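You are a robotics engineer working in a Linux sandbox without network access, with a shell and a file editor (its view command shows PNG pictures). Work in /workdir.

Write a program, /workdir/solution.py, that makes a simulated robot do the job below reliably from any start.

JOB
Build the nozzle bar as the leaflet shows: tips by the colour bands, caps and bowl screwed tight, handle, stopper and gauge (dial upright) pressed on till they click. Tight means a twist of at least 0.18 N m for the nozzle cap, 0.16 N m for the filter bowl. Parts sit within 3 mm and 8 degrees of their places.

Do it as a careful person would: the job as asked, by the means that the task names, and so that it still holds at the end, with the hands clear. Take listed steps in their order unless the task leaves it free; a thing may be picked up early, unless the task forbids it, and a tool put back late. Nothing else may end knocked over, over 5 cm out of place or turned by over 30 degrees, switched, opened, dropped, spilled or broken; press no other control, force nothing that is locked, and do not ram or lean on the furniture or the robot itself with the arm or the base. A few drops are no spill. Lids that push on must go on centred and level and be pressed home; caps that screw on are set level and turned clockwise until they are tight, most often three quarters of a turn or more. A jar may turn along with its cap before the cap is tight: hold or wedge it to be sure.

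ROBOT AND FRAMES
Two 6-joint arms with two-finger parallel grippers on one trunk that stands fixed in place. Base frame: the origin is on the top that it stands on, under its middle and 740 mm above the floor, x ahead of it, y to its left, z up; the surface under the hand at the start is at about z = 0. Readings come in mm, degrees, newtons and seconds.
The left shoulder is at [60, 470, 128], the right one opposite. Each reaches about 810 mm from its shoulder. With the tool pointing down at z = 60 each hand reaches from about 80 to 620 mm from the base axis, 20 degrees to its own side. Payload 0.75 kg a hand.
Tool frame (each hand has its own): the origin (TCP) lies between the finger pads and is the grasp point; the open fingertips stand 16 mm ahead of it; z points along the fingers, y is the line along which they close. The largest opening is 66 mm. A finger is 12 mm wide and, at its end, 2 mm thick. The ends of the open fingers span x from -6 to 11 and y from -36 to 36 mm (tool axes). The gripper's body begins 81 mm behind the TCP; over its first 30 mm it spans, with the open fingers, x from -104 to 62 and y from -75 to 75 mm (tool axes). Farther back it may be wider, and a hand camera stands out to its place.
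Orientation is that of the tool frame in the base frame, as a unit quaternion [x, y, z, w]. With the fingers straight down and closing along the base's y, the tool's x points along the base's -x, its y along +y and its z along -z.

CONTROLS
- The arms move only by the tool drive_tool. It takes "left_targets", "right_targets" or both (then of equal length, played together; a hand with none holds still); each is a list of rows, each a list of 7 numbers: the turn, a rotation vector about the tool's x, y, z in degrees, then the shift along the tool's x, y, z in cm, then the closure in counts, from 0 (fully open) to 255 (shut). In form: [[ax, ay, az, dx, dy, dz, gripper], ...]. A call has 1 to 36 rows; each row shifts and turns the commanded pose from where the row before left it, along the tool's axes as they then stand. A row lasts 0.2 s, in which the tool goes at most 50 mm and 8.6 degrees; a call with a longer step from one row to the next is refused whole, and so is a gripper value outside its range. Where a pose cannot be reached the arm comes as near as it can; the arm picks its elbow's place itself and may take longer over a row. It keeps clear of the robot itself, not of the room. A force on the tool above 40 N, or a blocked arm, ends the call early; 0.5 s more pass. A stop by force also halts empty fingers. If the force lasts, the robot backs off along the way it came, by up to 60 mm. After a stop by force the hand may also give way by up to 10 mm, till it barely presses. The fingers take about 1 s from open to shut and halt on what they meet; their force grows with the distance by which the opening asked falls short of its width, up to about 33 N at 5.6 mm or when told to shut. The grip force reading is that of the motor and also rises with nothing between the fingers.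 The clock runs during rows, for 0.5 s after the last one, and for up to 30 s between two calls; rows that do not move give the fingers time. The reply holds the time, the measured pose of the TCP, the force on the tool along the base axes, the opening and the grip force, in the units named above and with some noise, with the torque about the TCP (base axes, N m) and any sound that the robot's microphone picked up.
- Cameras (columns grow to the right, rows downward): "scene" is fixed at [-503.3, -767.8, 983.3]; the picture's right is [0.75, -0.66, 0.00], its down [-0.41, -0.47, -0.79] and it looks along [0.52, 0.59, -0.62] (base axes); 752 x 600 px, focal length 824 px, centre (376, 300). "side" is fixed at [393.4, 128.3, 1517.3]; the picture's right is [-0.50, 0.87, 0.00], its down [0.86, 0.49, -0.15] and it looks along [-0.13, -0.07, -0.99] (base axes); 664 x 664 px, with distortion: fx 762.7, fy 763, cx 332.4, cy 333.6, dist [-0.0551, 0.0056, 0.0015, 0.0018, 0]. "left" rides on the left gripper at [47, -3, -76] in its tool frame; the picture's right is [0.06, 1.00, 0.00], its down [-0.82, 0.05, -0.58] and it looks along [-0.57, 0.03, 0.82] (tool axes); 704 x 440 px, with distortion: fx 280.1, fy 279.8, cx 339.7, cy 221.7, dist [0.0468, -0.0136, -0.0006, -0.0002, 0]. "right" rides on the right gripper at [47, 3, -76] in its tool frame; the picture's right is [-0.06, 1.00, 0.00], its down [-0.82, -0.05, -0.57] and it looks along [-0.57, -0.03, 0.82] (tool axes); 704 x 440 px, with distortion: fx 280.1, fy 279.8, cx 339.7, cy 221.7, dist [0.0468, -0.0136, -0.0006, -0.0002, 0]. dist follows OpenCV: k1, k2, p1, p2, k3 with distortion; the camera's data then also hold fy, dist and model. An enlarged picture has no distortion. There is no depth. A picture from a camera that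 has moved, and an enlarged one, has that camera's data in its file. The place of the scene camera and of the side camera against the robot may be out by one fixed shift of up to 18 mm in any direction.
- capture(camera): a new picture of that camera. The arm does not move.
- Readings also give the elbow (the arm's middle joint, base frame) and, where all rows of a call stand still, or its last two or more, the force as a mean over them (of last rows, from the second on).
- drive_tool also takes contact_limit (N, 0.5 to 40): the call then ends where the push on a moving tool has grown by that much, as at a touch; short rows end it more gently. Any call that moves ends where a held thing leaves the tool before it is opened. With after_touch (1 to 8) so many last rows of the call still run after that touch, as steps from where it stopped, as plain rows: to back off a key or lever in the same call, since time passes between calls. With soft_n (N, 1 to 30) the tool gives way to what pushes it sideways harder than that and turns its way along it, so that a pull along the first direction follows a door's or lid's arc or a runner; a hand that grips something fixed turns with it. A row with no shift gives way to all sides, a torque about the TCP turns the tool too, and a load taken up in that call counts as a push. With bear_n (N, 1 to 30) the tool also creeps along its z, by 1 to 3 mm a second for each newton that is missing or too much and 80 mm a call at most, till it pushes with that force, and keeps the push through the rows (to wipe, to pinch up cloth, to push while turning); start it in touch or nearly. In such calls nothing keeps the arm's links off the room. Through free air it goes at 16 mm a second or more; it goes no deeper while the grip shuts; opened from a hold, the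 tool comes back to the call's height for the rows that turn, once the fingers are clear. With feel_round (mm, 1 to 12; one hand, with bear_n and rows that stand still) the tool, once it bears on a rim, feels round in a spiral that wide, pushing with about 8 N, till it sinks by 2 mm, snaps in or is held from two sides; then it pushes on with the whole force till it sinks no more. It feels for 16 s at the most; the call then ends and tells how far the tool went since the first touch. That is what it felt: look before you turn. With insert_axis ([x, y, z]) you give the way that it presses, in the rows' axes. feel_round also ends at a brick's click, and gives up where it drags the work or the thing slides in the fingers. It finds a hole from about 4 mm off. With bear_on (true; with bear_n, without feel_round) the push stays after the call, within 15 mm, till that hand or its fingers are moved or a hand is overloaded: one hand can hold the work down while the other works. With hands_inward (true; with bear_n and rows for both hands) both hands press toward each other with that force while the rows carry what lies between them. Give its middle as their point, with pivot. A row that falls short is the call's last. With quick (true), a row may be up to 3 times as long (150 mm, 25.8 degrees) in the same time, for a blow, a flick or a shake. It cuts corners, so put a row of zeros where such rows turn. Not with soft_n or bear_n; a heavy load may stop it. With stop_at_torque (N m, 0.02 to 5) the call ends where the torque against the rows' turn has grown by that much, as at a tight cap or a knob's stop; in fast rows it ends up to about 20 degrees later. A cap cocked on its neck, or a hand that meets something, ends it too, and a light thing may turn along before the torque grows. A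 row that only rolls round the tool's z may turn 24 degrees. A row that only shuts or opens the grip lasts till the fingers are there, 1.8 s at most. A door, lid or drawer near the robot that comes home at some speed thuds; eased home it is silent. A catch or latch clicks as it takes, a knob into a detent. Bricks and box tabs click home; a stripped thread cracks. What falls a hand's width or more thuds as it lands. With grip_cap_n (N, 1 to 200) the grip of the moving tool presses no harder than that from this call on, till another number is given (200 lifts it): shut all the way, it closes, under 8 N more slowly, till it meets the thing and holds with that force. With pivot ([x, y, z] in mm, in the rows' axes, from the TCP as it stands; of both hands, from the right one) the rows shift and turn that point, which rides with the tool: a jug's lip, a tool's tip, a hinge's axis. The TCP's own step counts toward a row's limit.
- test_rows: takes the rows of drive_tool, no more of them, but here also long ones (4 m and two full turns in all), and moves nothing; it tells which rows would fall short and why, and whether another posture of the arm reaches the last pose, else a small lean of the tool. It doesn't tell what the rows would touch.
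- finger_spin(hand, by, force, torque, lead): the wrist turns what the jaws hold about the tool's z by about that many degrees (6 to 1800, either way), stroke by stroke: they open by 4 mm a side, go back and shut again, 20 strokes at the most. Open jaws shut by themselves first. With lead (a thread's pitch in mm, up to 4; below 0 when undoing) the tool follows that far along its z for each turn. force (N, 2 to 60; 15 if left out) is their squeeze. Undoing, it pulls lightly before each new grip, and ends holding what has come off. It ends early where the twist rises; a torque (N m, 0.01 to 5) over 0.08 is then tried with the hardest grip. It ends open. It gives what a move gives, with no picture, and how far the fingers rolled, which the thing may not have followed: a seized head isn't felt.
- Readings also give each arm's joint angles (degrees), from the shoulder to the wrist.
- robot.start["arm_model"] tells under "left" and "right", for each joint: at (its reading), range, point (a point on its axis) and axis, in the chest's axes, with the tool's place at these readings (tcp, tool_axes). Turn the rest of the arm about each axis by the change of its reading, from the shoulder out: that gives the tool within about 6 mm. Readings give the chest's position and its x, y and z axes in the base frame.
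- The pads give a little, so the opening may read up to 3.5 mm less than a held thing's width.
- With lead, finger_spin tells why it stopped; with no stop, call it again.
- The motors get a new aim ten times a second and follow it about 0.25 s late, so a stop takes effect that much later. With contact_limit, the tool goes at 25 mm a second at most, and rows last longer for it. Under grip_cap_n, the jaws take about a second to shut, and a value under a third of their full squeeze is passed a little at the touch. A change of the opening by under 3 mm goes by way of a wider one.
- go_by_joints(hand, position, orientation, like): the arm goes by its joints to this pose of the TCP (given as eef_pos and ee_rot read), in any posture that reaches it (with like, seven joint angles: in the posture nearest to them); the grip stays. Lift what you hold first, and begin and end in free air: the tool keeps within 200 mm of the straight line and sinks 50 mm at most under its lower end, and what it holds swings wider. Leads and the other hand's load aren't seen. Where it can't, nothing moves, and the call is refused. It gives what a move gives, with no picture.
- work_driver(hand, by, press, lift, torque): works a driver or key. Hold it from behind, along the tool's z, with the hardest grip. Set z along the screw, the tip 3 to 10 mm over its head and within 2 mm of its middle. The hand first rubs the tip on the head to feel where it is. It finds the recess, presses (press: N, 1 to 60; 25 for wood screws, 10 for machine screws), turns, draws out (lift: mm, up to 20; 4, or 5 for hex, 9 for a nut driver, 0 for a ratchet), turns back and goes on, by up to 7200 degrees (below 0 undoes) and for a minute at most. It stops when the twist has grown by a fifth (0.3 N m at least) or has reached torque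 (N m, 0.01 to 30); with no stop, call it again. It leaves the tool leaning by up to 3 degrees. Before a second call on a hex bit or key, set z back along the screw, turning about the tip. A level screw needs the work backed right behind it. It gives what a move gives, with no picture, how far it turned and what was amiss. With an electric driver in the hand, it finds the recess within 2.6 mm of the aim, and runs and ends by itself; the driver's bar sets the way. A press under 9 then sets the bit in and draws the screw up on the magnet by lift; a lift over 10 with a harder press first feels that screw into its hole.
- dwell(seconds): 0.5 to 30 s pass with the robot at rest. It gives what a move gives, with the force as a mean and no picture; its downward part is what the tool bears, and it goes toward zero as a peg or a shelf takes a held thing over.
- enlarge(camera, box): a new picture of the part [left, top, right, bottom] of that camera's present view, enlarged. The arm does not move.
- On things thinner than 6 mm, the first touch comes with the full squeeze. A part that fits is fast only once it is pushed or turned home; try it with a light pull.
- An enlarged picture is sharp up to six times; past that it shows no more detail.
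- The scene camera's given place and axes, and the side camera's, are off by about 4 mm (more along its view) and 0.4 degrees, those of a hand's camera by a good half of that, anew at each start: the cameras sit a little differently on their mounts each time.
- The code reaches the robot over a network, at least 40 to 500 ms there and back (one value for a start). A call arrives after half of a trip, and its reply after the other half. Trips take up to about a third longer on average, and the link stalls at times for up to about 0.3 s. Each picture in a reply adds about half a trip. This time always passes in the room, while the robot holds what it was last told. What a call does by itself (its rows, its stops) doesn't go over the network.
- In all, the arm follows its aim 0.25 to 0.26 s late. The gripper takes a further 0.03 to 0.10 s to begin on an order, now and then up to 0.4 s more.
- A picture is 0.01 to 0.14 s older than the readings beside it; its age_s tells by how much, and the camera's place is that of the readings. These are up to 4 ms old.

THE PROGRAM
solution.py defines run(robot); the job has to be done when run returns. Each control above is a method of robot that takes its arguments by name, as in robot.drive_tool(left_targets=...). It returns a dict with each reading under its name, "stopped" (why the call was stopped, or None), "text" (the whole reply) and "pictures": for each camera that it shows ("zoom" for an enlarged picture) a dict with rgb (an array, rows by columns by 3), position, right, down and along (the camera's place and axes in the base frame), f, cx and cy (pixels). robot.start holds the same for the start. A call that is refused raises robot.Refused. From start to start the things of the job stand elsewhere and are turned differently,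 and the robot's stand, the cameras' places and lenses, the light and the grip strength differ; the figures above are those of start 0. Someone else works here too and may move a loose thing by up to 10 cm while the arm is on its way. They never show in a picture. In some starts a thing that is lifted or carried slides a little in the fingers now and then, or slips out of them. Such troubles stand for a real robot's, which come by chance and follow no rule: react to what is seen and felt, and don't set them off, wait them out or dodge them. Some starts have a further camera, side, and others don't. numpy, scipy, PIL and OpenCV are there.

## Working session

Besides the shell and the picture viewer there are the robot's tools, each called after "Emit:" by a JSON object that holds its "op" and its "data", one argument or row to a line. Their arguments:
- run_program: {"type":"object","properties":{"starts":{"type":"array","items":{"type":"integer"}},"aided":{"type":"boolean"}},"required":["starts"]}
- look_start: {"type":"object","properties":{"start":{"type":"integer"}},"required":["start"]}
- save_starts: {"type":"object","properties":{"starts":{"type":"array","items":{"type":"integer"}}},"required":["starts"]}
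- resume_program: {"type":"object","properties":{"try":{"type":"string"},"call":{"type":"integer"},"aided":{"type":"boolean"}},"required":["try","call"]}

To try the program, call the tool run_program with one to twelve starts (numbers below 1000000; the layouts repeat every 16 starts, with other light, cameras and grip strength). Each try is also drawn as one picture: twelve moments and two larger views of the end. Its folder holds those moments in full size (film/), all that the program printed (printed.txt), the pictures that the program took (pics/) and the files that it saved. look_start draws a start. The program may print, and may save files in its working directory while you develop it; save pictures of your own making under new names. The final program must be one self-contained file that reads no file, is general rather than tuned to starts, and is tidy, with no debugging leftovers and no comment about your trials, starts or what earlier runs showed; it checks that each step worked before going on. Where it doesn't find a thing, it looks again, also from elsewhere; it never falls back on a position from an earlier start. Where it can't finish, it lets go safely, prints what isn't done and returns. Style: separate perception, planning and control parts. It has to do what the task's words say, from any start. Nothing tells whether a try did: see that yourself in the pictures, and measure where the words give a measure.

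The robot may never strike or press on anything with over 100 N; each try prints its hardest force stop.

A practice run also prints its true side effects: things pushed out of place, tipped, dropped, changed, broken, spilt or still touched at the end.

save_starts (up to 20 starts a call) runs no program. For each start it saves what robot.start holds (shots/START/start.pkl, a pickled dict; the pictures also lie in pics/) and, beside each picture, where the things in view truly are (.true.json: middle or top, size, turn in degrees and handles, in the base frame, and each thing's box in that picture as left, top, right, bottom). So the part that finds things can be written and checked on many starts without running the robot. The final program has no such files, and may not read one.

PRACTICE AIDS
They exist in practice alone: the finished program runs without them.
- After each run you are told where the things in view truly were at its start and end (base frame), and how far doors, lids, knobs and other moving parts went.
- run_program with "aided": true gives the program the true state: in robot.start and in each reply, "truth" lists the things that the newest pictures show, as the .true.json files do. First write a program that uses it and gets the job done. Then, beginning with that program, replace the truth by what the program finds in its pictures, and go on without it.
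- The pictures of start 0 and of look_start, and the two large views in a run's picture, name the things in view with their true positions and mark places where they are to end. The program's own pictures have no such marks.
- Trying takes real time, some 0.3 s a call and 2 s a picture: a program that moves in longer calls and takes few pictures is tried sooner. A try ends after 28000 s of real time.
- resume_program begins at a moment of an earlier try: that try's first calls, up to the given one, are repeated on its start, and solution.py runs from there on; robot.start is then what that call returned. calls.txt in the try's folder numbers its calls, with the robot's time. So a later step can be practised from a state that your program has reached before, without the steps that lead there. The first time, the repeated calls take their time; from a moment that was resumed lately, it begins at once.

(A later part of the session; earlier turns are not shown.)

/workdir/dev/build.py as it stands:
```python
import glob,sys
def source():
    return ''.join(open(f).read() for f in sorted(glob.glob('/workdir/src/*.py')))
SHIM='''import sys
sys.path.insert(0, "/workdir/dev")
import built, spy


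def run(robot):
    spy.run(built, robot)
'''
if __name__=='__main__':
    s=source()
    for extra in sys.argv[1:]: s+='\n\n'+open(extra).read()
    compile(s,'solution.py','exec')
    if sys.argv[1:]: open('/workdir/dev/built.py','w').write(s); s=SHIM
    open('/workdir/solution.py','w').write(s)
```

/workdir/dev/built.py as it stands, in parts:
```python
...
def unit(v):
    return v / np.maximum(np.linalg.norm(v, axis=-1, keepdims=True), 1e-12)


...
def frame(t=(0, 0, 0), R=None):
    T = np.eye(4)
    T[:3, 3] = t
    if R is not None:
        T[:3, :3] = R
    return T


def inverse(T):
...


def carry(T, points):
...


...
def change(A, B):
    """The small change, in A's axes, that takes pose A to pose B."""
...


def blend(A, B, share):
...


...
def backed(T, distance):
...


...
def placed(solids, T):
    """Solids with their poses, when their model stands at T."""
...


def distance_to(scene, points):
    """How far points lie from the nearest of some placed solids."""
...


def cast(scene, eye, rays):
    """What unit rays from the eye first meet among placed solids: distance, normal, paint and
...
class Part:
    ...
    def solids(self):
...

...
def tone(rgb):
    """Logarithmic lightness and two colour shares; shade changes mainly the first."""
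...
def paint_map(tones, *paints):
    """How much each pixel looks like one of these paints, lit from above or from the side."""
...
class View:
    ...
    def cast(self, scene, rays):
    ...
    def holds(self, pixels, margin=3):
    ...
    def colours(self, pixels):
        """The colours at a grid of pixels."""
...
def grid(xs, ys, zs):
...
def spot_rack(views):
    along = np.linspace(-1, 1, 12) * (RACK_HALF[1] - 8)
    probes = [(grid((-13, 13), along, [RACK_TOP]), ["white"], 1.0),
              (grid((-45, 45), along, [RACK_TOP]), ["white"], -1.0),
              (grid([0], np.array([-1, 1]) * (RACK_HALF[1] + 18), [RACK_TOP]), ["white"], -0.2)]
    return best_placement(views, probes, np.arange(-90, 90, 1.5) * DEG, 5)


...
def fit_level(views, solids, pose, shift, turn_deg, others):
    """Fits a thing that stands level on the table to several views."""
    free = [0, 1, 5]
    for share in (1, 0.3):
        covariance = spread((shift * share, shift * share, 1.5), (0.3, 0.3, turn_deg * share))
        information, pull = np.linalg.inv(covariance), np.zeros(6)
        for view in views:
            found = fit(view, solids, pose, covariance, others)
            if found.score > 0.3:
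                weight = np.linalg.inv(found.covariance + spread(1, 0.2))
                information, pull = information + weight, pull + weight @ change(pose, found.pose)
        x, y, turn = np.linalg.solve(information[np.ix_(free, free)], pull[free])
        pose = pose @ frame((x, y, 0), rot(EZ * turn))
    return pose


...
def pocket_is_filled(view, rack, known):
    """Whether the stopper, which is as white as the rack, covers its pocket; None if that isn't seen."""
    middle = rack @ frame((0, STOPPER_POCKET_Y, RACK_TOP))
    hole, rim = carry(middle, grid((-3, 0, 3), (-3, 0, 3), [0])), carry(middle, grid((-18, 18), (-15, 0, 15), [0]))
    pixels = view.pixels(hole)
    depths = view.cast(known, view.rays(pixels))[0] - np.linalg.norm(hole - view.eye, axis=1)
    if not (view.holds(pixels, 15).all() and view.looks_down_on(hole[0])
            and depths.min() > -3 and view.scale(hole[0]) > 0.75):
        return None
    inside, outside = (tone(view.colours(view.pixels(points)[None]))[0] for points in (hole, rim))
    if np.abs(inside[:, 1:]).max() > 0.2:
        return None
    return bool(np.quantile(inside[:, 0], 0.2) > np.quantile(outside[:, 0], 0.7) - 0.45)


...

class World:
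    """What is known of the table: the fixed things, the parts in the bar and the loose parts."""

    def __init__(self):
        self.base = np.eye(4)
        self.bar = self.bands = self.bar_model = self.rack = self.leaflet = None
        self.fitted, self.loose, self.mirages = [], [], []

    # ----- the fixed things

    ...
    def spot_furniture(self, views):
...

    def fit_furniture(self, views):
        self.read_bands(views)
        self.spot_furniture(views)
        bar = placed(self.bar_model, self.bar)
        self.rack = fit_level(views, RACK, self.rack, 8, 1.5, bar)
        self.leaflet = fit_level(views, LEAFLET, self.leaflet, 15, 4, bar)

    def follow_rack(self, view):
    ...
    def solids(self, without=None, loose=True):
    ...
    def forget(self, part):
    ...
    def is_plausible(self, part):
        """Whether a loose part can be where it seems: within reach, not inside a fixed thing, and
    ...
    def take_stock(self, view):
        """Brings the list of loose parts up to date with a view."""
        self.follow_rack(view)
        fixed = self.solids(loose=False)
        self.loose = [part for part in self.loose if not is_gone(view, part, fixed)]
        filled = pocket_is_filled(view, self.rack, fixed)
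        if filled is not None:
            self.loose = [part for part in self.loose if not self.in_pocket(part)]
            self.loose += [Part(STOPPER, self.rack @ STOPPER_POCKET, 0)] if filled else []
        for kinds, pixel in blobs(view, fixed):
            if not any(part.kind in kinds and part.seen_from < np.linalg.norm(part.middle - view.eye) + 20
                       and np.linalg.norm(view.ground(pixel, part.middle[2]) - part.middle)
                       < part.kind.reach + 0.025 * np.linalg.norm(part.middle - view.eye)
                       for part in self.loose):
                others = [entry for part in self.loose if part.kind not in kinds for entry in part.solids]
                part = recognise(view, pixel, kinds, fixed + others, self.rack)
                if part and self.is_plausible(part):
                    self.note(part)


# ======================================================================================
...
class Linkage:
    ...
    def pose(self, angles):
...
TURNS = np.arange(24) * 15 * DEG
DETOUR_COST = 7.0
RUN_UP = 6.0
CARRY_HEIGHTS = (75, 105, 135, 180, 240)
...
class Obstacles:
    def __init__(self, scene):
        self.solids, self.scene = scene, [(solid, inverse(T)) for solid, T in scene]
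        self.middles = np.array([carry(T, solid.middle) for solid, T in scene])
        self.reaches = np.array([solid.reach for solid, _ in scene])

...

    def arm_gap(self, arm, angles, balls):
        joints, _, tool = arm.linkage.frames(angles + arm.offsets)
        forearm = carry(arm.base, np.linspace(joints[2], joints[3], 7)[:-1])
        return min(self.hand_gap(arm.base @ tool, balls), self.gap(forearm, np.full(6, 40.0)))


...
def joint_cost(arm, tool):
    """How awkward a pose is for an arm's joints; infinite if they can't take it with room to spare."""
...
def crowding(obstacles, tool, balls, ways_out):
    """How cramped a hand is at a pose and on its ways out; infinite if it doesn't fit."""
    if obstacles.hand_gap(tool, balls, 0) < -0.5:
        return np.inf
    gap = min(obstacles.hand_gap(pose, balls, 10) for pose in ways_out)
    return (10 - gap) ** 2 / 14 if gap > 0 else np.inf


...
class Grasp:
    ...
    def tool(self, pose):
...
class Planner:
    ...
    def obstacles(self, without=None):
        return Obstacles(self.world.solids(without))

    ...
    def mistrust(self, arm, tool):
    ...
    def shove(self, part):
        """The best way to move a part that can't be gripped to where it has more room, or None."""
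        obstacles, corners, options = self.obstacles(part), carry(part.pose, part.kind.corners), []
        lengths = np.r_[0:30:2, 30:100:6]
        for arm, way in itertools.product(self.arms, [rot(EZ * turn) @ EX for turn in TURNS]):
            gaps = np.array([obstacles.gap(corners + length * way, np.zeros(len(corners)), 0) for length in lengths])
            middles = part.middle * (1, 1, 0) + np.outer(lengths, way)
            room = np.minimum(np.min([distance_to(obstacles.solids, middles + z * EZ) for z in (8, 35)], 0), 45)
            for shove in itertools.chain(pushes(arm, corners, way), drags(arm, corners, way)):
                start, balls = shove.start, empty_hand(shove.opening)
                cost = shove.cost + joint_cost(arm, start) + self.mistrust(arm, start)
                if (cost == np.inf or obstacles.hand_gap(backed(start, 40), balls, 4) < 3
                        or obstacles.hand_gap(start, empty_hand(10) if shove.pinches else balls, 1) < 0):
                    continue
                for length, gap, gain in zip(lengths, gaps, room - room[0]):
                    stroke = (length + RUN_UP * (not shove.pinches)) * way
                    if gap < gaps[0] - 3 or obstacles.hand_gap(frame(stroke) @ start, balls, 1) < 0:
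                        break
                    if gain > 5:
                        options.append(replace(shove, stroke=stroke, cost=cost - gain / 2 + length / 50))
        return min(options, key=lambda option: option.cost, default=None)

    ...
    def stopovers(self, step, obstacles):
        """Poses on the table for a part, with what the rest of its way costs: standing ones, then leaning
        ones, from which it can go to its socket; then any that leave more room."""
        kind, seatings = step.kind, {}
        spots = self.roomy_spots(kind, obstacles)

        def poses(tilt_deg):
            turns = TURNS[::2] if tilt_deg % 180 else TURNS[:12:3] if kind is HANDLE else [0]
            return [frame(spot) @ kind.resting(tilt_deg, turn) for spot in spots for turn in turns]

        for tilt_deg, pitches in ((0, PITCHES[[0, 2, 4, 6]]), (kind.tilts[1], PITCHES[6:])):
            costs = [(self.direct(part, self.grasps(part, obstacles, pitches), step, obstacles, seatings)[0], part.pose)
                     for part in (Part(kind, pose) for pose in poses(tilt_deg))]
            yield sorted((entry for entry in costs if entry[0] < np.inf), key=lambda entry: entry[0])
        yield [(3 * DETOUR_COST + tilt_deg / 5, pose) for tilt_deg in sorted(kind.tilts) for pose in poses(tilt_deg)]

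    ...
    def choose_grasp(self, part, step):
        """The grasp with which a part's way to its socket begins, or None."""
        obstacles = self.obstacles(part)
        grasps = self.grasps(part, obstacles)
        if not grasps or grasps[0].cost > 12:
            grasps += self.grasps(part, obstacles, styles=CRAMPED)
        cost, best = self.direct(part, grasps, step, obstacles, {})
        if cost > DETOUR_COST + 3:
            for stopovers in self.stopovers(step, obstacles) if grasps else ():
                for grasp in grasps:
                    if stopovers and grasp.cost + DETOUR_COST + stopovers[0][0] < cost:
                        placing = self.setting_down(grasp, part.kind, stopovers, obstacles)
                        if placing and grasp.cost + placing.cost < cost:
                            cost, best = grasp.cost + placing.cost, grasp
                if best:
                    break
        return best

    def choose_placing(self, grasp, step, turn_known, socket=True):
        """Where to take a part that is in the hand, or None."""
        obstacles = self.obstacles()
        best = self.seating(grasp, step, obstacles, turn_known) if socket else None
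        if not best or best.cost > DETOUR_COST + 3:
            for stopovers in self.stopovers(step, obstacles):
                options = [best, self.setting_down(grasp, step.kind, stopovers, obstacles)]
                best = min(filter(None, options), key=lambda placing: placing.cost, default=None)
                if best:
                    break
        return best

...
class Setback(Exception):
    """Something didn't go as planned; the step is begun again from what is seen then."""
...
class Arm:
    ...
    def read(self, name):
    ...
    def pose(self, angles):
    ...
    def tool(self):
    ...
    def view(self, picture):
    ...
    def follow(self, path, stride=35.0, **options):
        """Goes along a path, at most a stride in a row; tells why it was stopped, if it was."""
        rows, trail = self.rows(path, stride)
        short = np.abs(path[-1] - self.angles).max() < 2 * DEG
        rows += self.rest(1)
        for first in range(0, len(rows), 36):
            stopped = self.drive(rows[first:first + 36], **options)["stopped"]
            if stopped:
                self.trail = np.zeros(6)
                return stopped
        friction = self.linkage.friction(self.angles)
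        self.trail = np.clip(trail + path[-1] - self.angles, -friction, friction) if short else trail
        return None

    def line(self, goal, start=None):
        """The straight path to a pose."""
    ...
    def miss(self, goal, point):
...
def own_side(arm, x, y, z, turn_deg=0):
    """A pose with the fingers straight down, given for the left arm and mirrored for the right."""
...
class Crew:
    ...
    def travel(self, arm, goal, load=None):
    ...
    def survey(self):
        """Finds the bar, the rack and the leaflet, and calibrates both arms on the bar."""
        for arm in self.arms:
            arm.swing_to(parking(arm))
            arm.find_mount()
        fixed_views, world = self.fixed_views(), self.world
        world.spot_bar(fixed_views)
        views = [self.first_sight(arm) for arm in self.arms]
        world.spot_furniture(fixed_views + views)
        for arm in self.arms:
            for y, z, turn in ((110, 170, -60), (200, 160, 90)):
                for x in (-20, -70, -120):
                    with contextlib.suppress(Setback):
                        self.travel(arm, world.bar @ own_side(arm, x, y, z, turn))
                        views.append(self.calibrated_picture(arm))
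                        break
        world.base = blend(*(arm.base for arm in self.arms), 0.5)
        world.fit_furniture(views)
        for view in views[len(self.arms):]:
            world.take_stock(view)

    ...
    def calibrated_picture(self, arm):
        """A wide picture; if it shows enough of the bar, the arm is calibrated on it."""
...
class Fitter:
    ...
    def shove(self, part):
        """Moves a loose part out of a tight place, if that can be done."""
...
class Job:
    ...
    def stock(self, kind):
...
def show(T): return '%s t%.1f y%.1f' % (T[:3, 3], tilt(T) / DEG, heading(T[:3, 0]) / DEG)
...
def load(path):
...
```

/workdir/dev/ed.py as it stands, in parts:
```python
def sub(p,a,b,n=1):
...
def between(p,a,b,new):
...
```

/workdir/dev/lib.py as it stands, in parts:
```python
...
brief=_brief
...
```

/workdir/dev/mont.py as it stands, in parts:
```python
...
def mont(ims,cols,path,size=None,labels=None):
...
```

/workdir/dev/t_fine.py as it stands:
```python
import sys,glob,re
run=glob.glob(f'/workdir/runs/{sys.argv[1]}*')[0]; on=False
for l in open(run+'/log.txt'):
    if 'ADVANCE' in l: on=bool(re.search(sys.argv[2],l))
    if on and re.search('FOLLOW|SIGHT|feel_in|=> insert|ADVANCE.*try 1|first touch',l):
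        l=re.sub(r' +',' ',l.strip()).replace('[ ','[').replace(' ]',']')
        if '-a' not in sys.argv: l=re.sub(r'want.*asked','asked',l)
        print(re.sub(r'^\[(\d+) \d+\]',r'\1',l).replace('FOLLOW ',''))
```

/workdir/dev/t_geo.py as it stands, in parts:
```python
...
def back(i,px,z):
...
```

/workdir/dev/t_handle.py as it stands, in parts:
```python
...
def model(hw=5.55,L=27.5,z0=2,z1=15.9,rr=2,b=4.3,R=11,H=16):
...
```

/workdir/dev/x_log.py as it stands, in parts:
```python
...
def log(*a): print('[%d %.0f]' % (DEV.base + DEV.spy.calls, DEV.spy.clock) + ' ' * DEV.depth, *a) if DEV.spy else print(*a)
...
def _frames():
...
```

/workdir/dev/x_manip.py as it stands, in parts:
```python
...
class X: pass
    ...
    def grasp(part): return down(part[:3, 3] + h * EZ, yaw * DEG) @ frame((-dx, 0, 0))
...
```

View /workdir/pics/s.png

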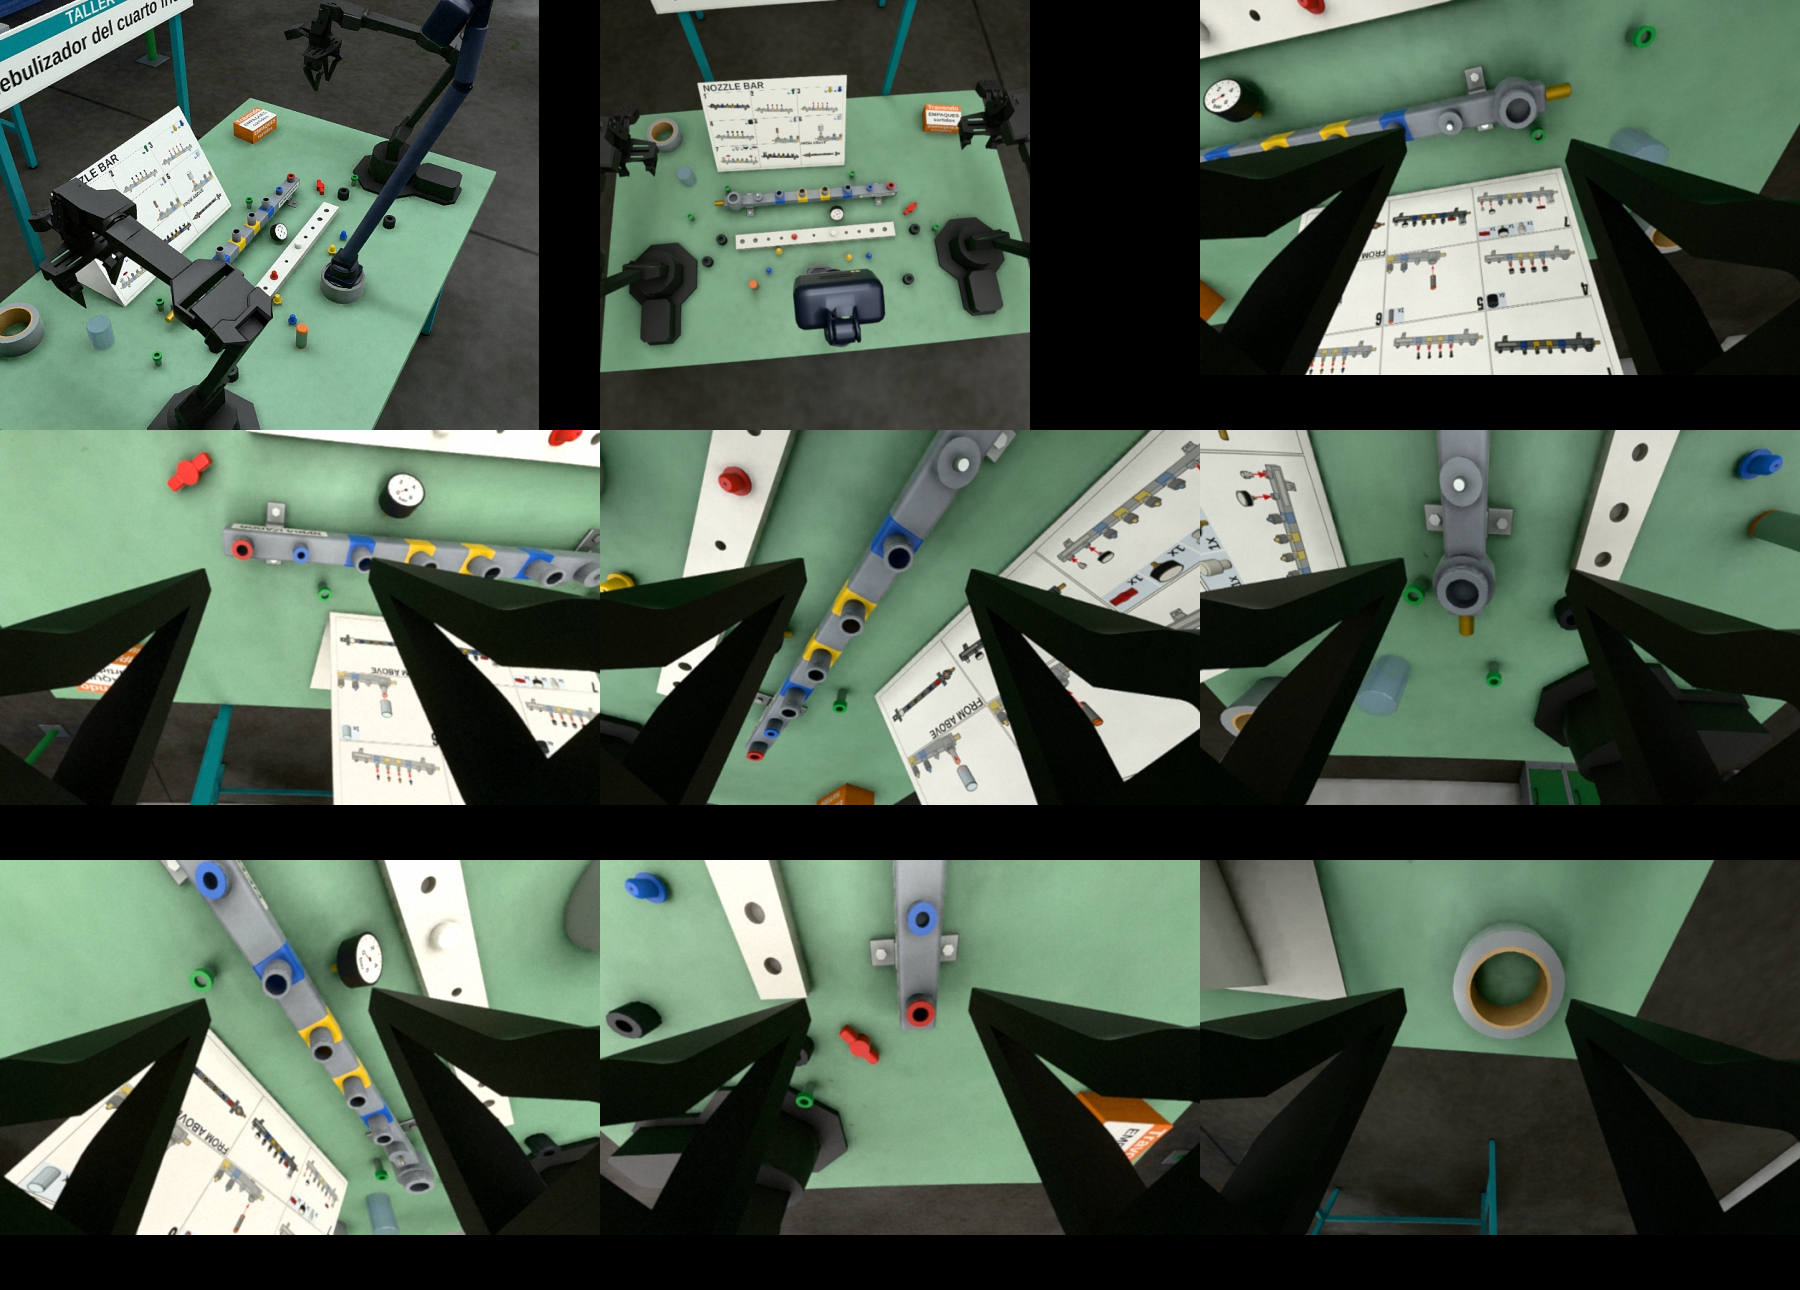

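```bash
cd /workdir; cp -r src src_bak_032; cd dev; cat ed.py; cat ../src/00_head.py; python3 - <<'EOF'
from ed import *
sub('50','''    probes = [(grid((-13, 13), along, [RACK_TOP]), ["white"], 1.0),
              (grid((-45, 45), along, [RACK_TOP]), ["white"], -1.0),
''','''    top, beside = grid((-13, 13), along, [RACK_TOP]), grid((-45, 45), along, [RACK_TOP])
    probes = [(top, ["white"], 1.0), (top, ["table"], -1.0), (beside, ["white"], -1.0), (beside, ["table"], 1.0),
''')
sub('50','''    """Fits a thing that stands level on the table to several views."""''','''    """Fits a thing that stands level on the table to several views; also tells how many points of its
    outline they back."""''')
sub('50','''        information, pull = np.linalg.inv(covariance), np.zeros(6)
''','''        information, pull, backed_points = np.linalg.inv(covariance), np.zeros(6), 0
''')
sub('50','''                information, pull = information + weight, pull + weight @ change(pose, found.pose)
''','''                information, pull = information + weight, pull + weight @ change(pose, found.pose)
                backed_points += found.score * found.count
''')
sub('50','''        pose = pose @ frame((x, y, 0), rot(EZ * turn))
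    return pose
''','''        pose = pose @ frame((x, y, 0), rot(EZ * turn))
    return pose, backed_points
''')
EOF
cat > t_furn2.py <<'EOF'
from lib import *
seen=set()
for r in sorted(glob.glob('/workdir/runs/03[02]_*')+glob.glob('/workdir/runs/02[5-9]_*')):
    fs=sorted(glob.glob(r+'/f*_fit_level.pkl'))[:6]
    cks=sorted(glob.glob(r+'/ck*.pkl'))
    if len(fs)<6 or not cks: continue
    try: views=[load(f)[0] for f in fs]; w=load(cks[0]).world
    except Exception as e: print(r,e); continue
    old=w.rack.copy(); c=time.time()
    w.spot_furniture(views); bar=placed(w.bar_model,w.bar)
    a,n=fit_level(views,RACK,w.rack,8,1.5,bar); l,m=fit_level(views,LEAFLET,w.leaflet,15,4,bar)
    print(r[-11:],'spot',w.rack[:2,3],'fit',show(a),'%.0f'%n,'old',old[:2,3],'leaf %.0f'%m,'%.1fs'%(time.time()-c),flush=True)
EOF
python3 t_furn2.py
```

```text
def sub(p,a,b,n=1):
    import glob
    p=glob.glob('/workdir/src/'+p+'*')[0]; s=open(p).read(); assert a in s,(p,a); open(p,'w').write(s.replace(a,b,n))
def between(p,a,b,new):
    import glob
    p=glob.glob('/workdir/src/'+p+'*')[0]; s=open(p).read(); i=s.index(a); j=s.index(b,i+1) if b else len(s); open(p,'w').write(s[:i]+new+s[j:])
"""Builds the nozzle bar with two arms, guided by fixed cameras and hand cameras.

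Parts of this file: geometry, models of the things, perception, planning, control, the job.
Lengths are in mm, angles in radians unless a name says otherwise; poses are 4 x 4 matrices.
"""
import contextlib
import copy
import functools
import itertools
import re
from dataclasses import dataclass, replace

import cv2
import numpy as np
from scipy.optimize import linear_sum_assignment
from scipy.spatial import ConvexHull
from scipy.spatial.distance import cdist
from scipy.spatial.transform import Rotation

026_start54 spot [270.   5.] fit [269.51   6.36   0.  ] t0.0 y1.5 1060 old [269.51   6.36] leaf 290 1.6s
026_start59 spot [290. -30.] fit [289.89 -30.12   0.  ] t0.0 y0.1 1420 old [290.67 -34.78] leaf 483 1.6s
026_start61 spot [195.  50.] fit [189.34  50.18   0.  ] t0.0 y-0.1 1346 old [189.34  50.18] leaf 327 1.6s
030_start66 spot [290. -40.] fit [289.27 -44.74   0.  ] t0.0 y-0.0 1248 old [289.27 -44.74] leaf 289 1.6s
030_start67 spot [295.  60.] fit [295.39  61.42   0.  ] t0.0 y1.5 1240 old [295.39  61.42] leaf 479 1.6s
030_start68 spot [305.  70.] fit [304.33  73.48   0.  ] t0.0 y-1.4 1240 old [306.79  70.42] leaf 306 1.5s
030_start71 spot [250.  95.] fit [249.45  95.03   0.  ] t0.0 y-0.1 1454 old [249.45  95.03] leaf 290 1.6s
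030_start72 spot [240.   5.] fit [234.78   5.29   0.  ] t0.0 y0.0 1337 old [234.78   5.28] leaf 523 1.7s
030_start74 spot [295. 110.] fit [294.82 109.56   0.  ] t0.0 y0.1 1150 old [294.82 109.56] leaf 455 1.6s
030_start76 spot [300.  45.] fit [299.8   44.85   0.  ] t0.0 y-0.1 1150 old [300.06  45.86] leaf 312 1.5s
030_start79 spot [260.   0.] fit [254.46  -0.13   0.  ] t0.0 y0.0 1400 old [254.46  -0.13] leaf 471 1.6s
032_start80 spot [260. 115.] fit [259.55 114.84   0.  ] t0.0 y-0.1 1329 old [259.55 114.84] leaf 547 1.6s
032_start83 spot [290.  55.] fit [290.09  54.85   0.  ] t0.0 y0.1 1211 old [290.09  54.85] leaf 512 1.5s
032_start86 spot [295.   0.] fit [294.37  -0.43   0.  ] t0.0 y0.0 1048 old [294.37  -0.43] leaf 291 1.5s
032_start88 spot [250.  20.] fit [250.18  20.08   0.  ] t0.0 y0.1 1368 old [250.18  20.08] leaf 507 1.5s
032_start91 spot [295. -40.] fit [294.22 -44.99   0.  ] t0.0 y0.0 1255 old [294.22 -44.99] leaf 459 1.5s
032_start92 spot [295.  40.] fit [295.02  44.93   0.  ] t0.0 y-0.1 1163 old [295.02  44.93] leaf 300 1.5s
032_start93 spot [185.  60.] fit [178.87  60.25   0.  ] t0.0 y0.1 1369 old [178.87  60.24] leaf 321 1.5s
032_start94 spot [145.  10.] fit [143.56  18.23   0.  ] t0.0 y-1.4 724 old [315. 755.] leaf 297 1.4s
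```

```bash
cd /workdir/dev; python3 - <<'EOF'
from ed import *
sub('57','''    def fit_furniture(self, views):
''','''    def fit_furniture(self, views):
        """Tells whether the views show the rack and the leaflet well."""
''')
sub('57','''        self.rack = fit_level(views, RACK, self.rack, 8, 1.5, bar)
        self.leaflet = fit_level(views, LEAFLET, self.leaflet, 15, 4, bar)
''','''        self.rack, rack_points = fit_level(views, RACK, self.rack, 8, 1.5, bar)
        self.leaflet, leaflet_points = fit_level(views, LEAFLET, self.leaflet, 15, 4, bar)
        return rack_points > 400 and leaflet_points > 120
''')
between('75','''        for arm in self.arms:
            for y, z, turn in ((110''','''        for view in views[len''','''        for posts in (((110, 170, -60), (200, 160, 90)), ((20, 220, 10), (150, 220, -120))):
            for arm, (y, z, turn) in itertools.product(self.arms, posts):
                for x in (-20, -70, -120):
                    with contextlib.suppress(Setback):
                        self.travel(arm, world.bar @ own_side(arm, x, y, z, turn))
                        views.append(self.calibrated_picture(arm))
                        break
            world.base = blend(*(arm.base for arm in self.arms), 0.5)
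            if world.fit_furniture(views):
                break
''')
sub('55','''    if np.abs(inside[:, 1:]).max() > 0.2:
''','''    if np.abs(inside[:, 1:]).max() > 0.2 or paint_map(outside, "white").max() < 0.4:
''')
sub('57','''class World:
''','''class Clutter:
    """The places on the table that pictures have covered and never shown bare: things without a model."""
    STEP, HEIGHT = 15, 70

    def __init__(self):
        xs, ys = np.arange(*TABLE_XS, self.STEP), np.arange(*TABLE_YS, self.STEP)
        self.cells = grid(xs, ys, [0]).reshape(len(xs), len(ys), 3)
        self.seen, self.bare = np.zeros((2, len(xs), len(ys)), bool)
        self.points = np.zeros((0, 3))

    def note(self, view, known):
        pixels, sights = view.pixels(self.cells), unit(self.cells - view.eye)
        seen = view.holds(pixels) & (sights[..., 2] < -0.25)
        seen[seen] = view.cast(known, sights[seen])[3] < 0
        self.seen |= seen
        self.bare |= seen & (paint_map(tone(view.colours(pixels)), "table") > 0.4)
        self.points = self.cells[cv2.morphologyEx(np.uint8(self.seen & ~self.bare), cv2.MORPH_OPEN, np.ones((3, 3))) > 0]


class World:
''')
sub('57','''        self.fitted, self.loose, self.mirages = [], [], []
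''','''        self.fitted, self.loose, self.mirages = [], [], []
        self.clutter = Clutter()
''')
sub('57','''                if part and self.is_plausible(part):
                    self.note(part)
''','''                if part and self.is_plausible(part):
                    self.note(part)
        self.clutter.note(view, self.solids())
''')
sub('65','''    def __init__(self, scene):
        self.solids, self.scene = scene, [(solid, inverse(T)) for solid, T in scene]
''','''    def __init__(self, scene, clutter=np.zeros((0, 3))):
        self.solids, self.scene, self.clutter = scene, [(solid, inverse(T)) for solid, T in scene], clutter
''')
sub('65','''    def arm_gap(self''','''    def dips_into_clutter(self, tool):
        middles, radii = carry(tool, BODY_BALLS[:, :3]), BODY_BALLS[:, 3]
        low = middles[:, 2] - radii < Clutter.HEIGHT
        return low.any() and (cdist(middles[low, :2], self.clutter[:, :2]) < radii[low, None] + 20).any()

    def arm_gap(self''')
sub('65','''    return (10 - gap) ** 2 / 14 if gap > 0 else np.inf
''','''    return (10 - gap) ** 2 / 14 + CLUTTER_COST * obstacles.dips_into_clutter(tool) if gap > 0 else np.inf
''')
sub('65','''DETOUR_COST = 7.0
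''','''DETOUR_COST, CLUTTER_COST = 7.0, 25.0
''')
sub('65','''        return Obstacles(self.world.solids(without))''','''        return Obstacles(self.world.solids(without), self.world.clutter.points)''')
sub('65','''                cost = shove.cost + joint_cost(arm, start) + self.mistrust(arm, start)
''','''                cost = shove.cost + joint_cost(arm, start) + self.mistrust(arm, start)
                cost += CLUTTER_COST * obstacles.dips_into_clutter(start)
''')
sub('65','''        yield [(3 * DETOUR_COST + tilt_deg / 5, pose)''','''        yield [(5 * DETOUR_COST + tilt_deg / 5, pose)''')
sub('65','''                            cost, best = grasp.cost + placing.cost, grasp
                if best:
                    break''','''                            cost, best = grasp.cost + placing.cost, grasp
                if cost < 3 * DETOUR_COST:
                    break''')
sub('65','''                best = min(filter(None, options), key=lambda placing: placing.cost, default=None)
                if best:
                    break''','''                best = min(filter(None, options), key=lambda placing: placing.cost, default=None)
                if best and best.cost < 3 * DETOUR_COST:
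                    break''')
EOF
cat > t_clut.py <<'EOF'
from lib import *
ims=[]
for r in sys.argv[1:]:
    r=glob.glob('/workdir/runs/'+r)[0]; c=Clutter(); out=[]
    for f in sorted(glob.glob(r+'/f*_stock.pkl')):
        n=int(os.path.basename(f)[1:5])
        if n>170: break
        w,v=load(f); t=time.time(); c.note(v,w.solids()); t=time.time()-t
    im=np.zeros((*c.seen.shape,3),np.uint8); im[c.seen]=(90,90,90); im[c.bare]=(60,160,80)
    for p in c.points: im[int((p[0]+60)/15),int((p[1]+760)/15)]=(255,60,60)
    ims.append(cv2.resize(im[::-1,::-1],None,fx=5,fy=5,interpolation=cv2.INTER_NEAREST)); print(r,len(c.points),'%.2f'%t)
mont(ims,3,'/workdir/pics/s.png',(510,310))
EOF
python3 t_clut.py 032_start80 032_start83 032_start86 032_start91 032_start93 032_start94
```

```text
/workdir/runs/032_start80 845 0.00
/workdir/runs/032_start83 892 0.00
/workdir/runs/032_start86 801 0.00
/workdir/runs/032_start91 773 0.00
/workdir/runs/032_start93 1165 0.00
/workdir/runs/032_start94 1673 0.00
```

View /workdir/pics/s.png

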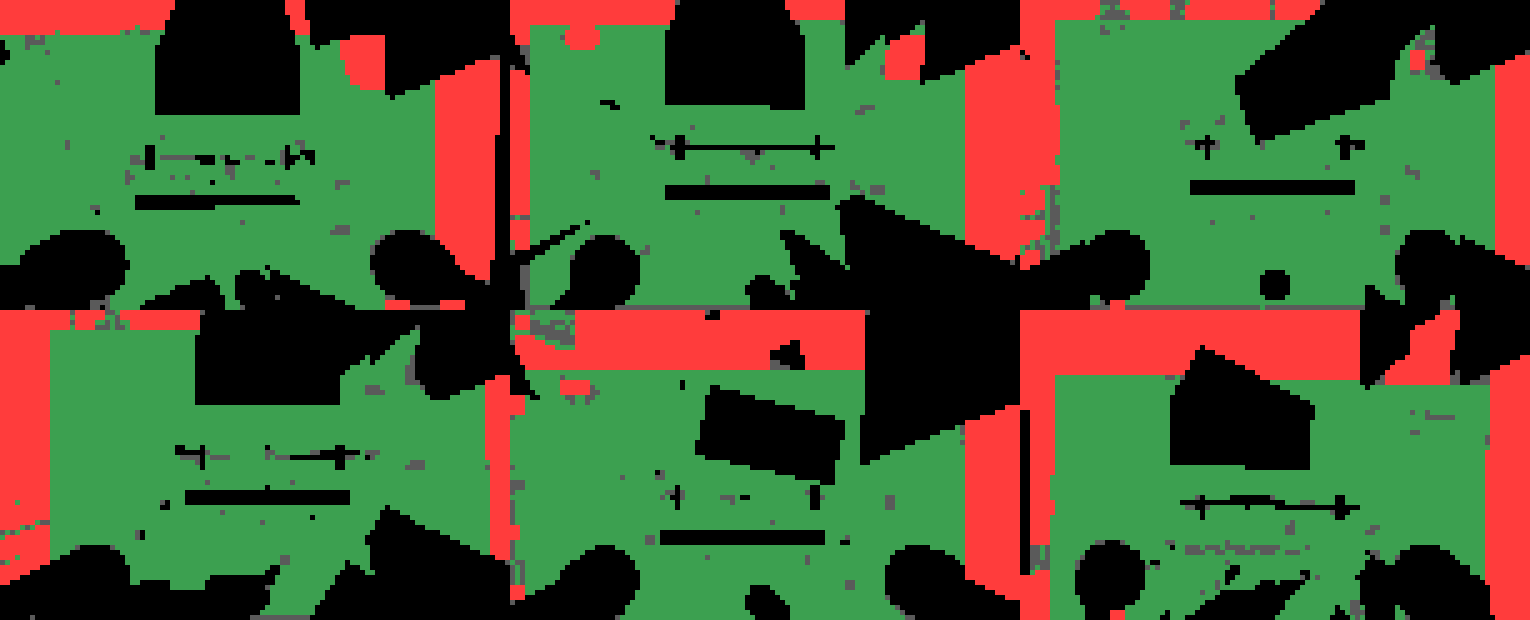

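```bash
cd /workdir/dev; python3 - <<'EOF'
from ed import *
sub('57','''"table") > 0.4)''','''"table") > 0.9)''')
EOF
python3 t_clut.py 032_start80 032_start83 032_start86 032_start91 032_start93 032_start94; cat > tmp.py <<'EOF'
from lib import *
r='/workdir/runs/032_start80/'
c=Clutter()
for f in sorted(glob.glob(r+'/f*_stock.pkl')):
    if int(os.path.basename(f)[1:5])>170: break
    w,v=load(f); c.note(v,w.solids())
job=load(r+'ck0162.pkl'); job.world.clutter=c
p=job.stock(STRAINER)[0]; print(brief(p)); t=time.time()
g=job.crew.planner.choose_grasp(p,job.steps[3]); print(brief(g),show(g.tool(p.pose)),time.time()-t)
job.world.forget(p)
print(brief(job.crew.planner.choose_placing(g,job.steps[3],True)),time.time()-t)
EOF
python3 tmp.py
```

```text
/workdir/runs/032_start80 963 0.00
/workdir/runs/032_start83 953 0.00
/workdir/runs/032_start86 1012 0.00
/workdir/runs/032_start91 896 0.00
/workdir/runs/032_start93 1370 0.00
/workdir/runs/032_start94 1895 0.00
strainer@[ 478.26 -180.58    6.84] t84.4 y-43.3
G(right lean71 w20 o35 c6.8) [ 502.69 -202.5    19.91] t167.0 y138.1 10.347866535186768
P(False [150.   -55.91   7.24] t84.0 y88.7 c17.0) 19.583210945129395
```

View /workdir/pics/s.png

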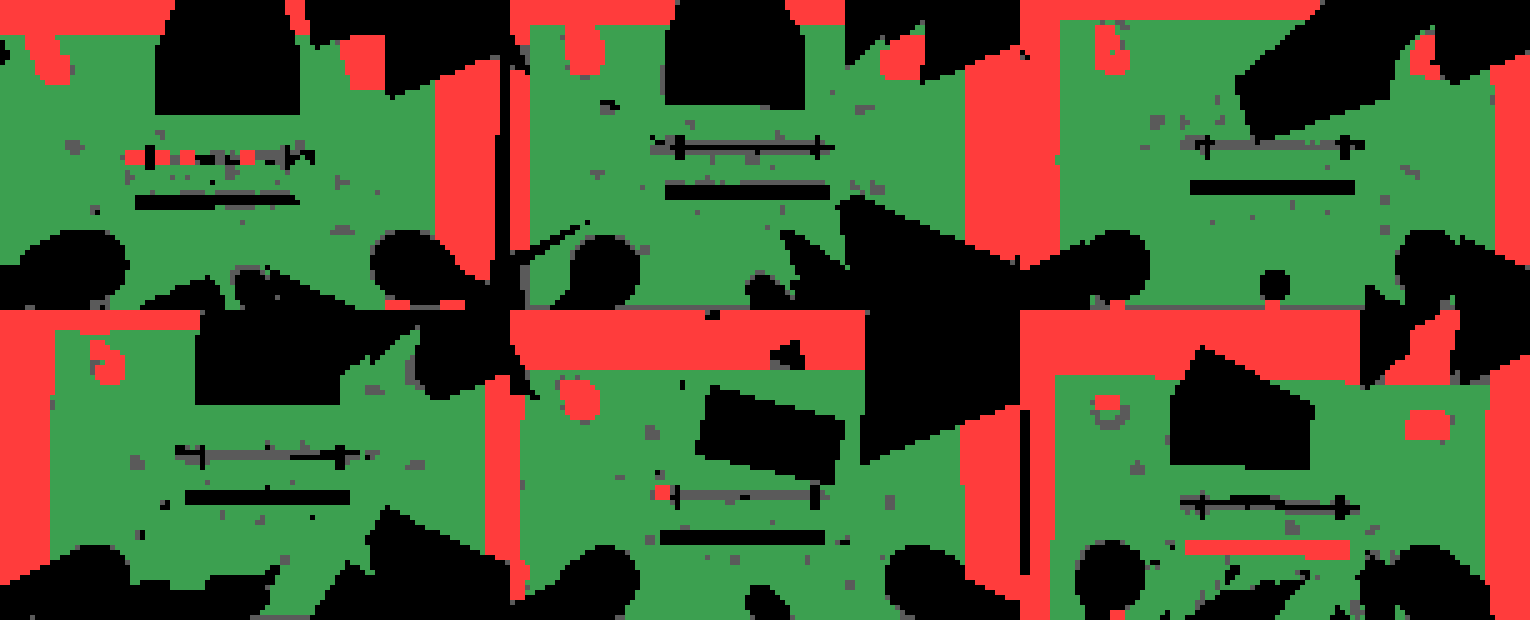

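```bash
cd /workdir/dev; python3 - <<'EOF'
from ed import *
sub('57','''        self.points = self.cells[cv2.morphologyEx(np.uint8(self.seen & ~self.bare), cv2.MORPH_OPEN, np.ones((3, 3))) > 0]
''','''        points = self.cells[cv2.morphologyEx(np.uint8(self.seen & ~self.bare), cv2.MORPH_OPEN, np.ones((3, 3))) > 0]
        self.points = points[distance_to(known, points + 25 * EZ) > 20] if len(points) else points
''')
sub('70','''        self.trail = np.clip(trail + path[-1] - self.angles, -friction, friction) if short else trail
        return None
''','''        self.trail = np.clip(trail + path[-1] - self.angles, -friction, friction) if short else trail
        behind = np.linalg.norm(self.miss(self.pose(path[-1]), (0, 0, 0)))
        return "the hand is blocked" if behind > 9 and np.linalg.norm(self.read("contact_force")) > 14 else None
''')
sub('75','''        if stopped:
            raise Setback(stopped)
''','''        if stopped:
            self.planner.failures += [(arm, goal), (arm, backed(goal, -50))]
            raise Setback(stopped)
''')
EOF
cat >> x_log.py <<'EOF'
_follow0 = Arm.follow
def follow(s, path, stride=35.0, **k):
    r = _follow0(s, path, stride, **k)
    m, F = s.miss(s.pose(path[-1]), (0, 0, 0)), s.read('contact_force')
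    if np.linalg.norm(m) > 7 or np.linalg.norm(F) > 14: log('BEHIND', [f.f_code.co_name for f in _frames() if f.f_code.co_name not in ('g', 'follow')][:2], m, 'F', F, r or '')
    return r
Arm.follow = follow
EOF
python3 t_clut.py 032_start80 032_start93 ; python3 t_ins.py 32; python3 t_drift.py 032; python3 t_fine.py 032_start86 'strainer 2' | cut -c1-220 | head -40
```

```text
/workdir/runs/032_start80 919 0.01
/workdir/runs/032_start93 1357 0.01
032_start83 [626 cap True  [ 1. 0. 22.5] t177.3 y-151.7  ['[-0.3 -0.1 1.6]'] ['[-1.9, -2.0, -4.4]', '96.3']
032_start86 [106 strainer False  [-15.8 3.9 34.7] t147.3 y-75.7  ['[ 1. -1.6 1.1]'] []
032_start86 [160 strainer False  [-15.9 4.2 34.8] t147.2 y-76.7  ['[ 0.3 0.2 -1.8]'] []
032_start86 [199 strainer False  [-15.8 4.1 34.7] t147.2 y-76.5  ['[-0.1 -0.2 1. ]'] []
032_start88 [807 handle False  [ 1.8 -0. 17.9] t176.7 y89.8  ['[-0.1 0.4 -0.5]'] []
032_start91 [446 cap True  [-3.9 -0.5 21.4] t161.3 y137.0  ['[-0.1 0.6 2.2]'] ['[-1.2, 2.3, -4.6]', '94.9']
032_start91 [546 cap True  [ 0.6 -0.1 21.3] t179.7 y-120.8  ['[-0.1 0.2 -1.1]'] ['[-2.9, -0.5, -4.6]', '94.6']
032_start91 [763 bowl False  [-9.6 0.4 50.2] t169.4 y-172.4  ['[-0.1 -0.2 1.8]'] []
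032_start91 [787 bowl True  [ 0.8 0.6 49.8] t178.2 y-169.6  ['[-0. -0.4 -1. ]'] ['[0.1, 0.6, -7.0]', '112.2']
032_start91 [896 handle False  [ 1. 0.3 16.3] t178.6 y89.6  ['[-0. -0.3 -0.9]'] []
032_start91 [914 handle False  [ 1. 0.3 16.4] t178.7 y89.6  ['[ 0.3 -0.2 -0.3]'] []
032_start92 [278 cap True  [ 0. 0.2 20.9] t179.6 y153.1  ['[-0.1 -0.4 -1.2]'] ['[0.2, 1.6, -4.5]', '94.2']
032_start93 [161 strainer False  [-12.8 -2.1 28.7] t144.5 y-111.0  ['[ 0. 0.2 -0.2]'] []
032_start93 [179 strainer False  [-13. -1.8 29. ] t144.6 y-112.1  ['[ 0.4 0.1 -2.2]'] []
032_start93 [201 strainer False  [-13. -1.7 28.9] t144.6 y-112.3  ['[ 0.1 -0.1 1.1]'] []
032_start93 [568 cap True  [-0.1 -0.3 21.4] t179.6 y-86.5  ['[-0.1 -0.1 1. ]'] ['[-0.9, -2.6, -4.9]', '94.5']
032_start94 [244 strainer False  [-12.2 0. 33.7] t148.3 y-125.5  ['[ 0.2 -0.4 -1.7]'] []
032_start94 [271 strainer False  [-11.9 0.2 33.9] t148.9 y-126.4  ['[-0.2 -0.1 -2.1]'] []
032_start94 [298 strainer False  [-14.3 1.2 38.1] t149.3 y-129.7  ['[ 0.2 0.2 -1.5]'] []
032_start94 [676 cap True  [ 1. -0.1 21.1] t179.5 y-27.6  ['[-0.4 0.1 -1.6]'] ['[-1.7, -0.7, -4.4]', '94.2']
{'strainer': [41, 0, 9, 0], 'tip': [32, 0, 0, 0], 'cap': [32, 6, 0, 0], 'screen': [8, 0, 0, 0], 'bowl': [9, 1, 1, 0], 'handle': [13, 0, 3, 0], 'stopper': [9, 0, 0, 0], 'gauge': [8, 0, 0, 0]}
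32 free 1 lateral err q [0.98 0.98 0.98 0.98] foot off [1.51 1.51 1.51 1.51] z err [5.5 5.5 5.5 5.5 5.5]
{'trim': 1806, 'lower': 37, 'settle': 212}
95 ==== ADVANCE strainer 2 try 1
108 SIGHT foot [-1.5 9.5 99.7] axis [4.3 -20.]
109 settle asked [1.5 -9.6 -17.7] err [1.4 1.3 0.9] foot [1.4 1.3 82.9] F [3.1 -3.6 -0.2]
110 trim asked [-1.4 -1.3 0.6] err [0.2 0.9 -0.1] foot [0.2 0.9 83.4] F [2.7 -2.3 -0.6]
111 trim asked [-0.2 -0.9 0.5] err [-0.8 -0.6 0.4] foot [-0.8 -0.6 84.3] F [2.3 -1.8 0.3]
112 trim asked [0.8 0.6 -0.3] err [0.2 0. 0.3] foot [0.2 0. 84.3] F [1.7 -1.2 -0.9]
114 SIGHT foot [1.8 -10.9 84.4] axis [-2.8 20.3]
115 settle asked [-1.8 10.9 -2.5] err [0.4 -0.8 -0.1] foot [0.4 -0.8 81.9] F [-3.2 4.3 -1.6]
116 trim asked [-0.4 0.8 -0.2] err [0.5 -1. 0.2] foot [0.5 -1. 81.9] F [-1.9 2.2 -0.1]
117 trim asked [-0.5 1. -0.2] err [0.4 1. -0.2] foot [0.4 1. 81.5] F [-3.6 4.2 -2.]
118 trim asked [-0.4 -1. 0.2] err [-0.6 -1.2 0.3] foot [-0.6 -1.2 82.] F [-1. 1. -0.1]
119 trim asked [0.6 1.2 -0.2] err [-0.2 0.8 -0.2] foot [-0.2 0.8 81.6] F [-3.7 3.2 -1.3]
120 trim asked [0.2 -0.8 0.2] err [1.4 -0.9 0.2] foot [1.4 -0.9 82.] F [0.5 -0.6 -0.4]
121 SIGHT foot [-0.9 9.1 85.8] axis [4.2 -19.1]
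122 settle asked [0.9 -9.1 -3.8] err [-2.1 0.7 0.1] foot [-2.1 0.7 82.1] F [2. -3.1 -0.1]
123 trim asked [2.1 -0.7 0.6] err [-0.1 0.2 0.2] foot [-0.1 0.2 83.] F [2.8 -2.4 -0.5]
125 SIGHT foot [-0.1 -0.8 83.] axis [-0.2 0.1]
126 trim asked [0.1 0.8 -0.4] err [0.6 0. -0.2] foot [0.6 0. 82.4] F [3.2 -2.4 0.5]
127 trim asked [-0.6 -0.1 -0.] err [0.6 0.1 0.1] foot [0.6 0.1 82.4] F [2.2 -2.4 -0.3]
128 trim asked [-0.6 -0.1 -0.] err [-2.3 1.8 -0.8] foot [-2.3 1.8 81.5] F [0.4 -0.5 -1.3]
129 trim asked [2.3 -1.8 1.2] err [-0.6 -0.3 0.] foot [-0.6 -0.2 82.8] F [1.3 -0.1 -0.5]
130 trim asked [0.6 0.2 -0.1] err [-0. 0. 0.4] foot [-0. -0. 83.1] F [-1.3 0. -0.4]
131 trim asked [-0.1 0.1 -13.1] err [2.2 -2.4 9.4] foot [2. -2.3 79.4] F [-3.4 2.6 6.4]
132 trim asked [-0.1 0.2 14.] err [0.3 1.8 -9.9] foot [2.2 -0.3 83.5] F [1.8 -1.9 -1.]
134 SIGHT foot [1.2 0.2 80.5] axis [1.2 0.]
135 settle asked [-1.2 -0.2 1.5] err [1.9 -0.1 1.4] foot [1.9 -0.1 83.4] F [2.9 -2.1 0.7]
136 trim asked [-1.9 0.1 -0.3] err [-0.8 -0.7 1.] foot [-0.8 -0.7 84.1] F [2.6 -2.2 -0.4]
137 trim asked [0.8 0.7 -0.3] err [-1. -0.6 0.3] foot [-1. -0.6 84.1] F [1.6 -1.5 0.]
138 trim asked [1. 0.6 -0.3] err [0.3 -0.1 0.1] foot [0.3 -0.1 83.9] F [2.9 -1.7 -0.1]
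140 SIGHT foot [-0.9 -0.9 83.4] axis [2.2 1.8]
141 settle asked [0.9 0.9 -1.4] err [0.6 1.1 0.3] foot [0.6 1.1 82.3] F [-2.5 2.1 -0.2]
142 trim asked [-0.6 -1.1 0.6] err [0. -0.2 -0.] foot [0. -0.2 82.8] F [-2.7 2.7 0.8]
144 SIGHT foot [-0.1 -0.4 83.4] axis [0.1 0.2]
145 trim asked [-0.1 0.1 -13.4] err [0.8 -1.9 6.7] foot [0.6 -2.2 76.7] F [-2.2 3. 2.6]
146 trim asked [-0.1 0.2 14.] err [-0. 0.6 -5.6] foot [0.5 -1.5 85.1] F [1.6 -1.3 -2.]
148 SIGHT foot [0.4 -1.4 84.6] axis [0.1 0.5]
149 trim asked [-0.4 1.4 -2.6] err [0.3 -0.1 1.5] foot [0.3 -0.1 83.5] F [-1.5 1.3 -0.1]
151 SIGHT foot [0.3 -0.4 83.6] axis [0.1 0.2]
152 trim asked [-0.3 0.4 -0.3] err [0.4 -0.6 0.1] foot [0.4 -0.6 83.5] F [-0.9 0.9 0.4]
153 trim asked [-0.4 0.6 -0.4] err [-0.6 -0.1 -0.3] foot [-0.6 -0.1 82.8] F [-3. 2.3 0.]Exception ignored on flushing sys.stdout:
BrokenPipeError: [Errno 32] Broken pipe
```

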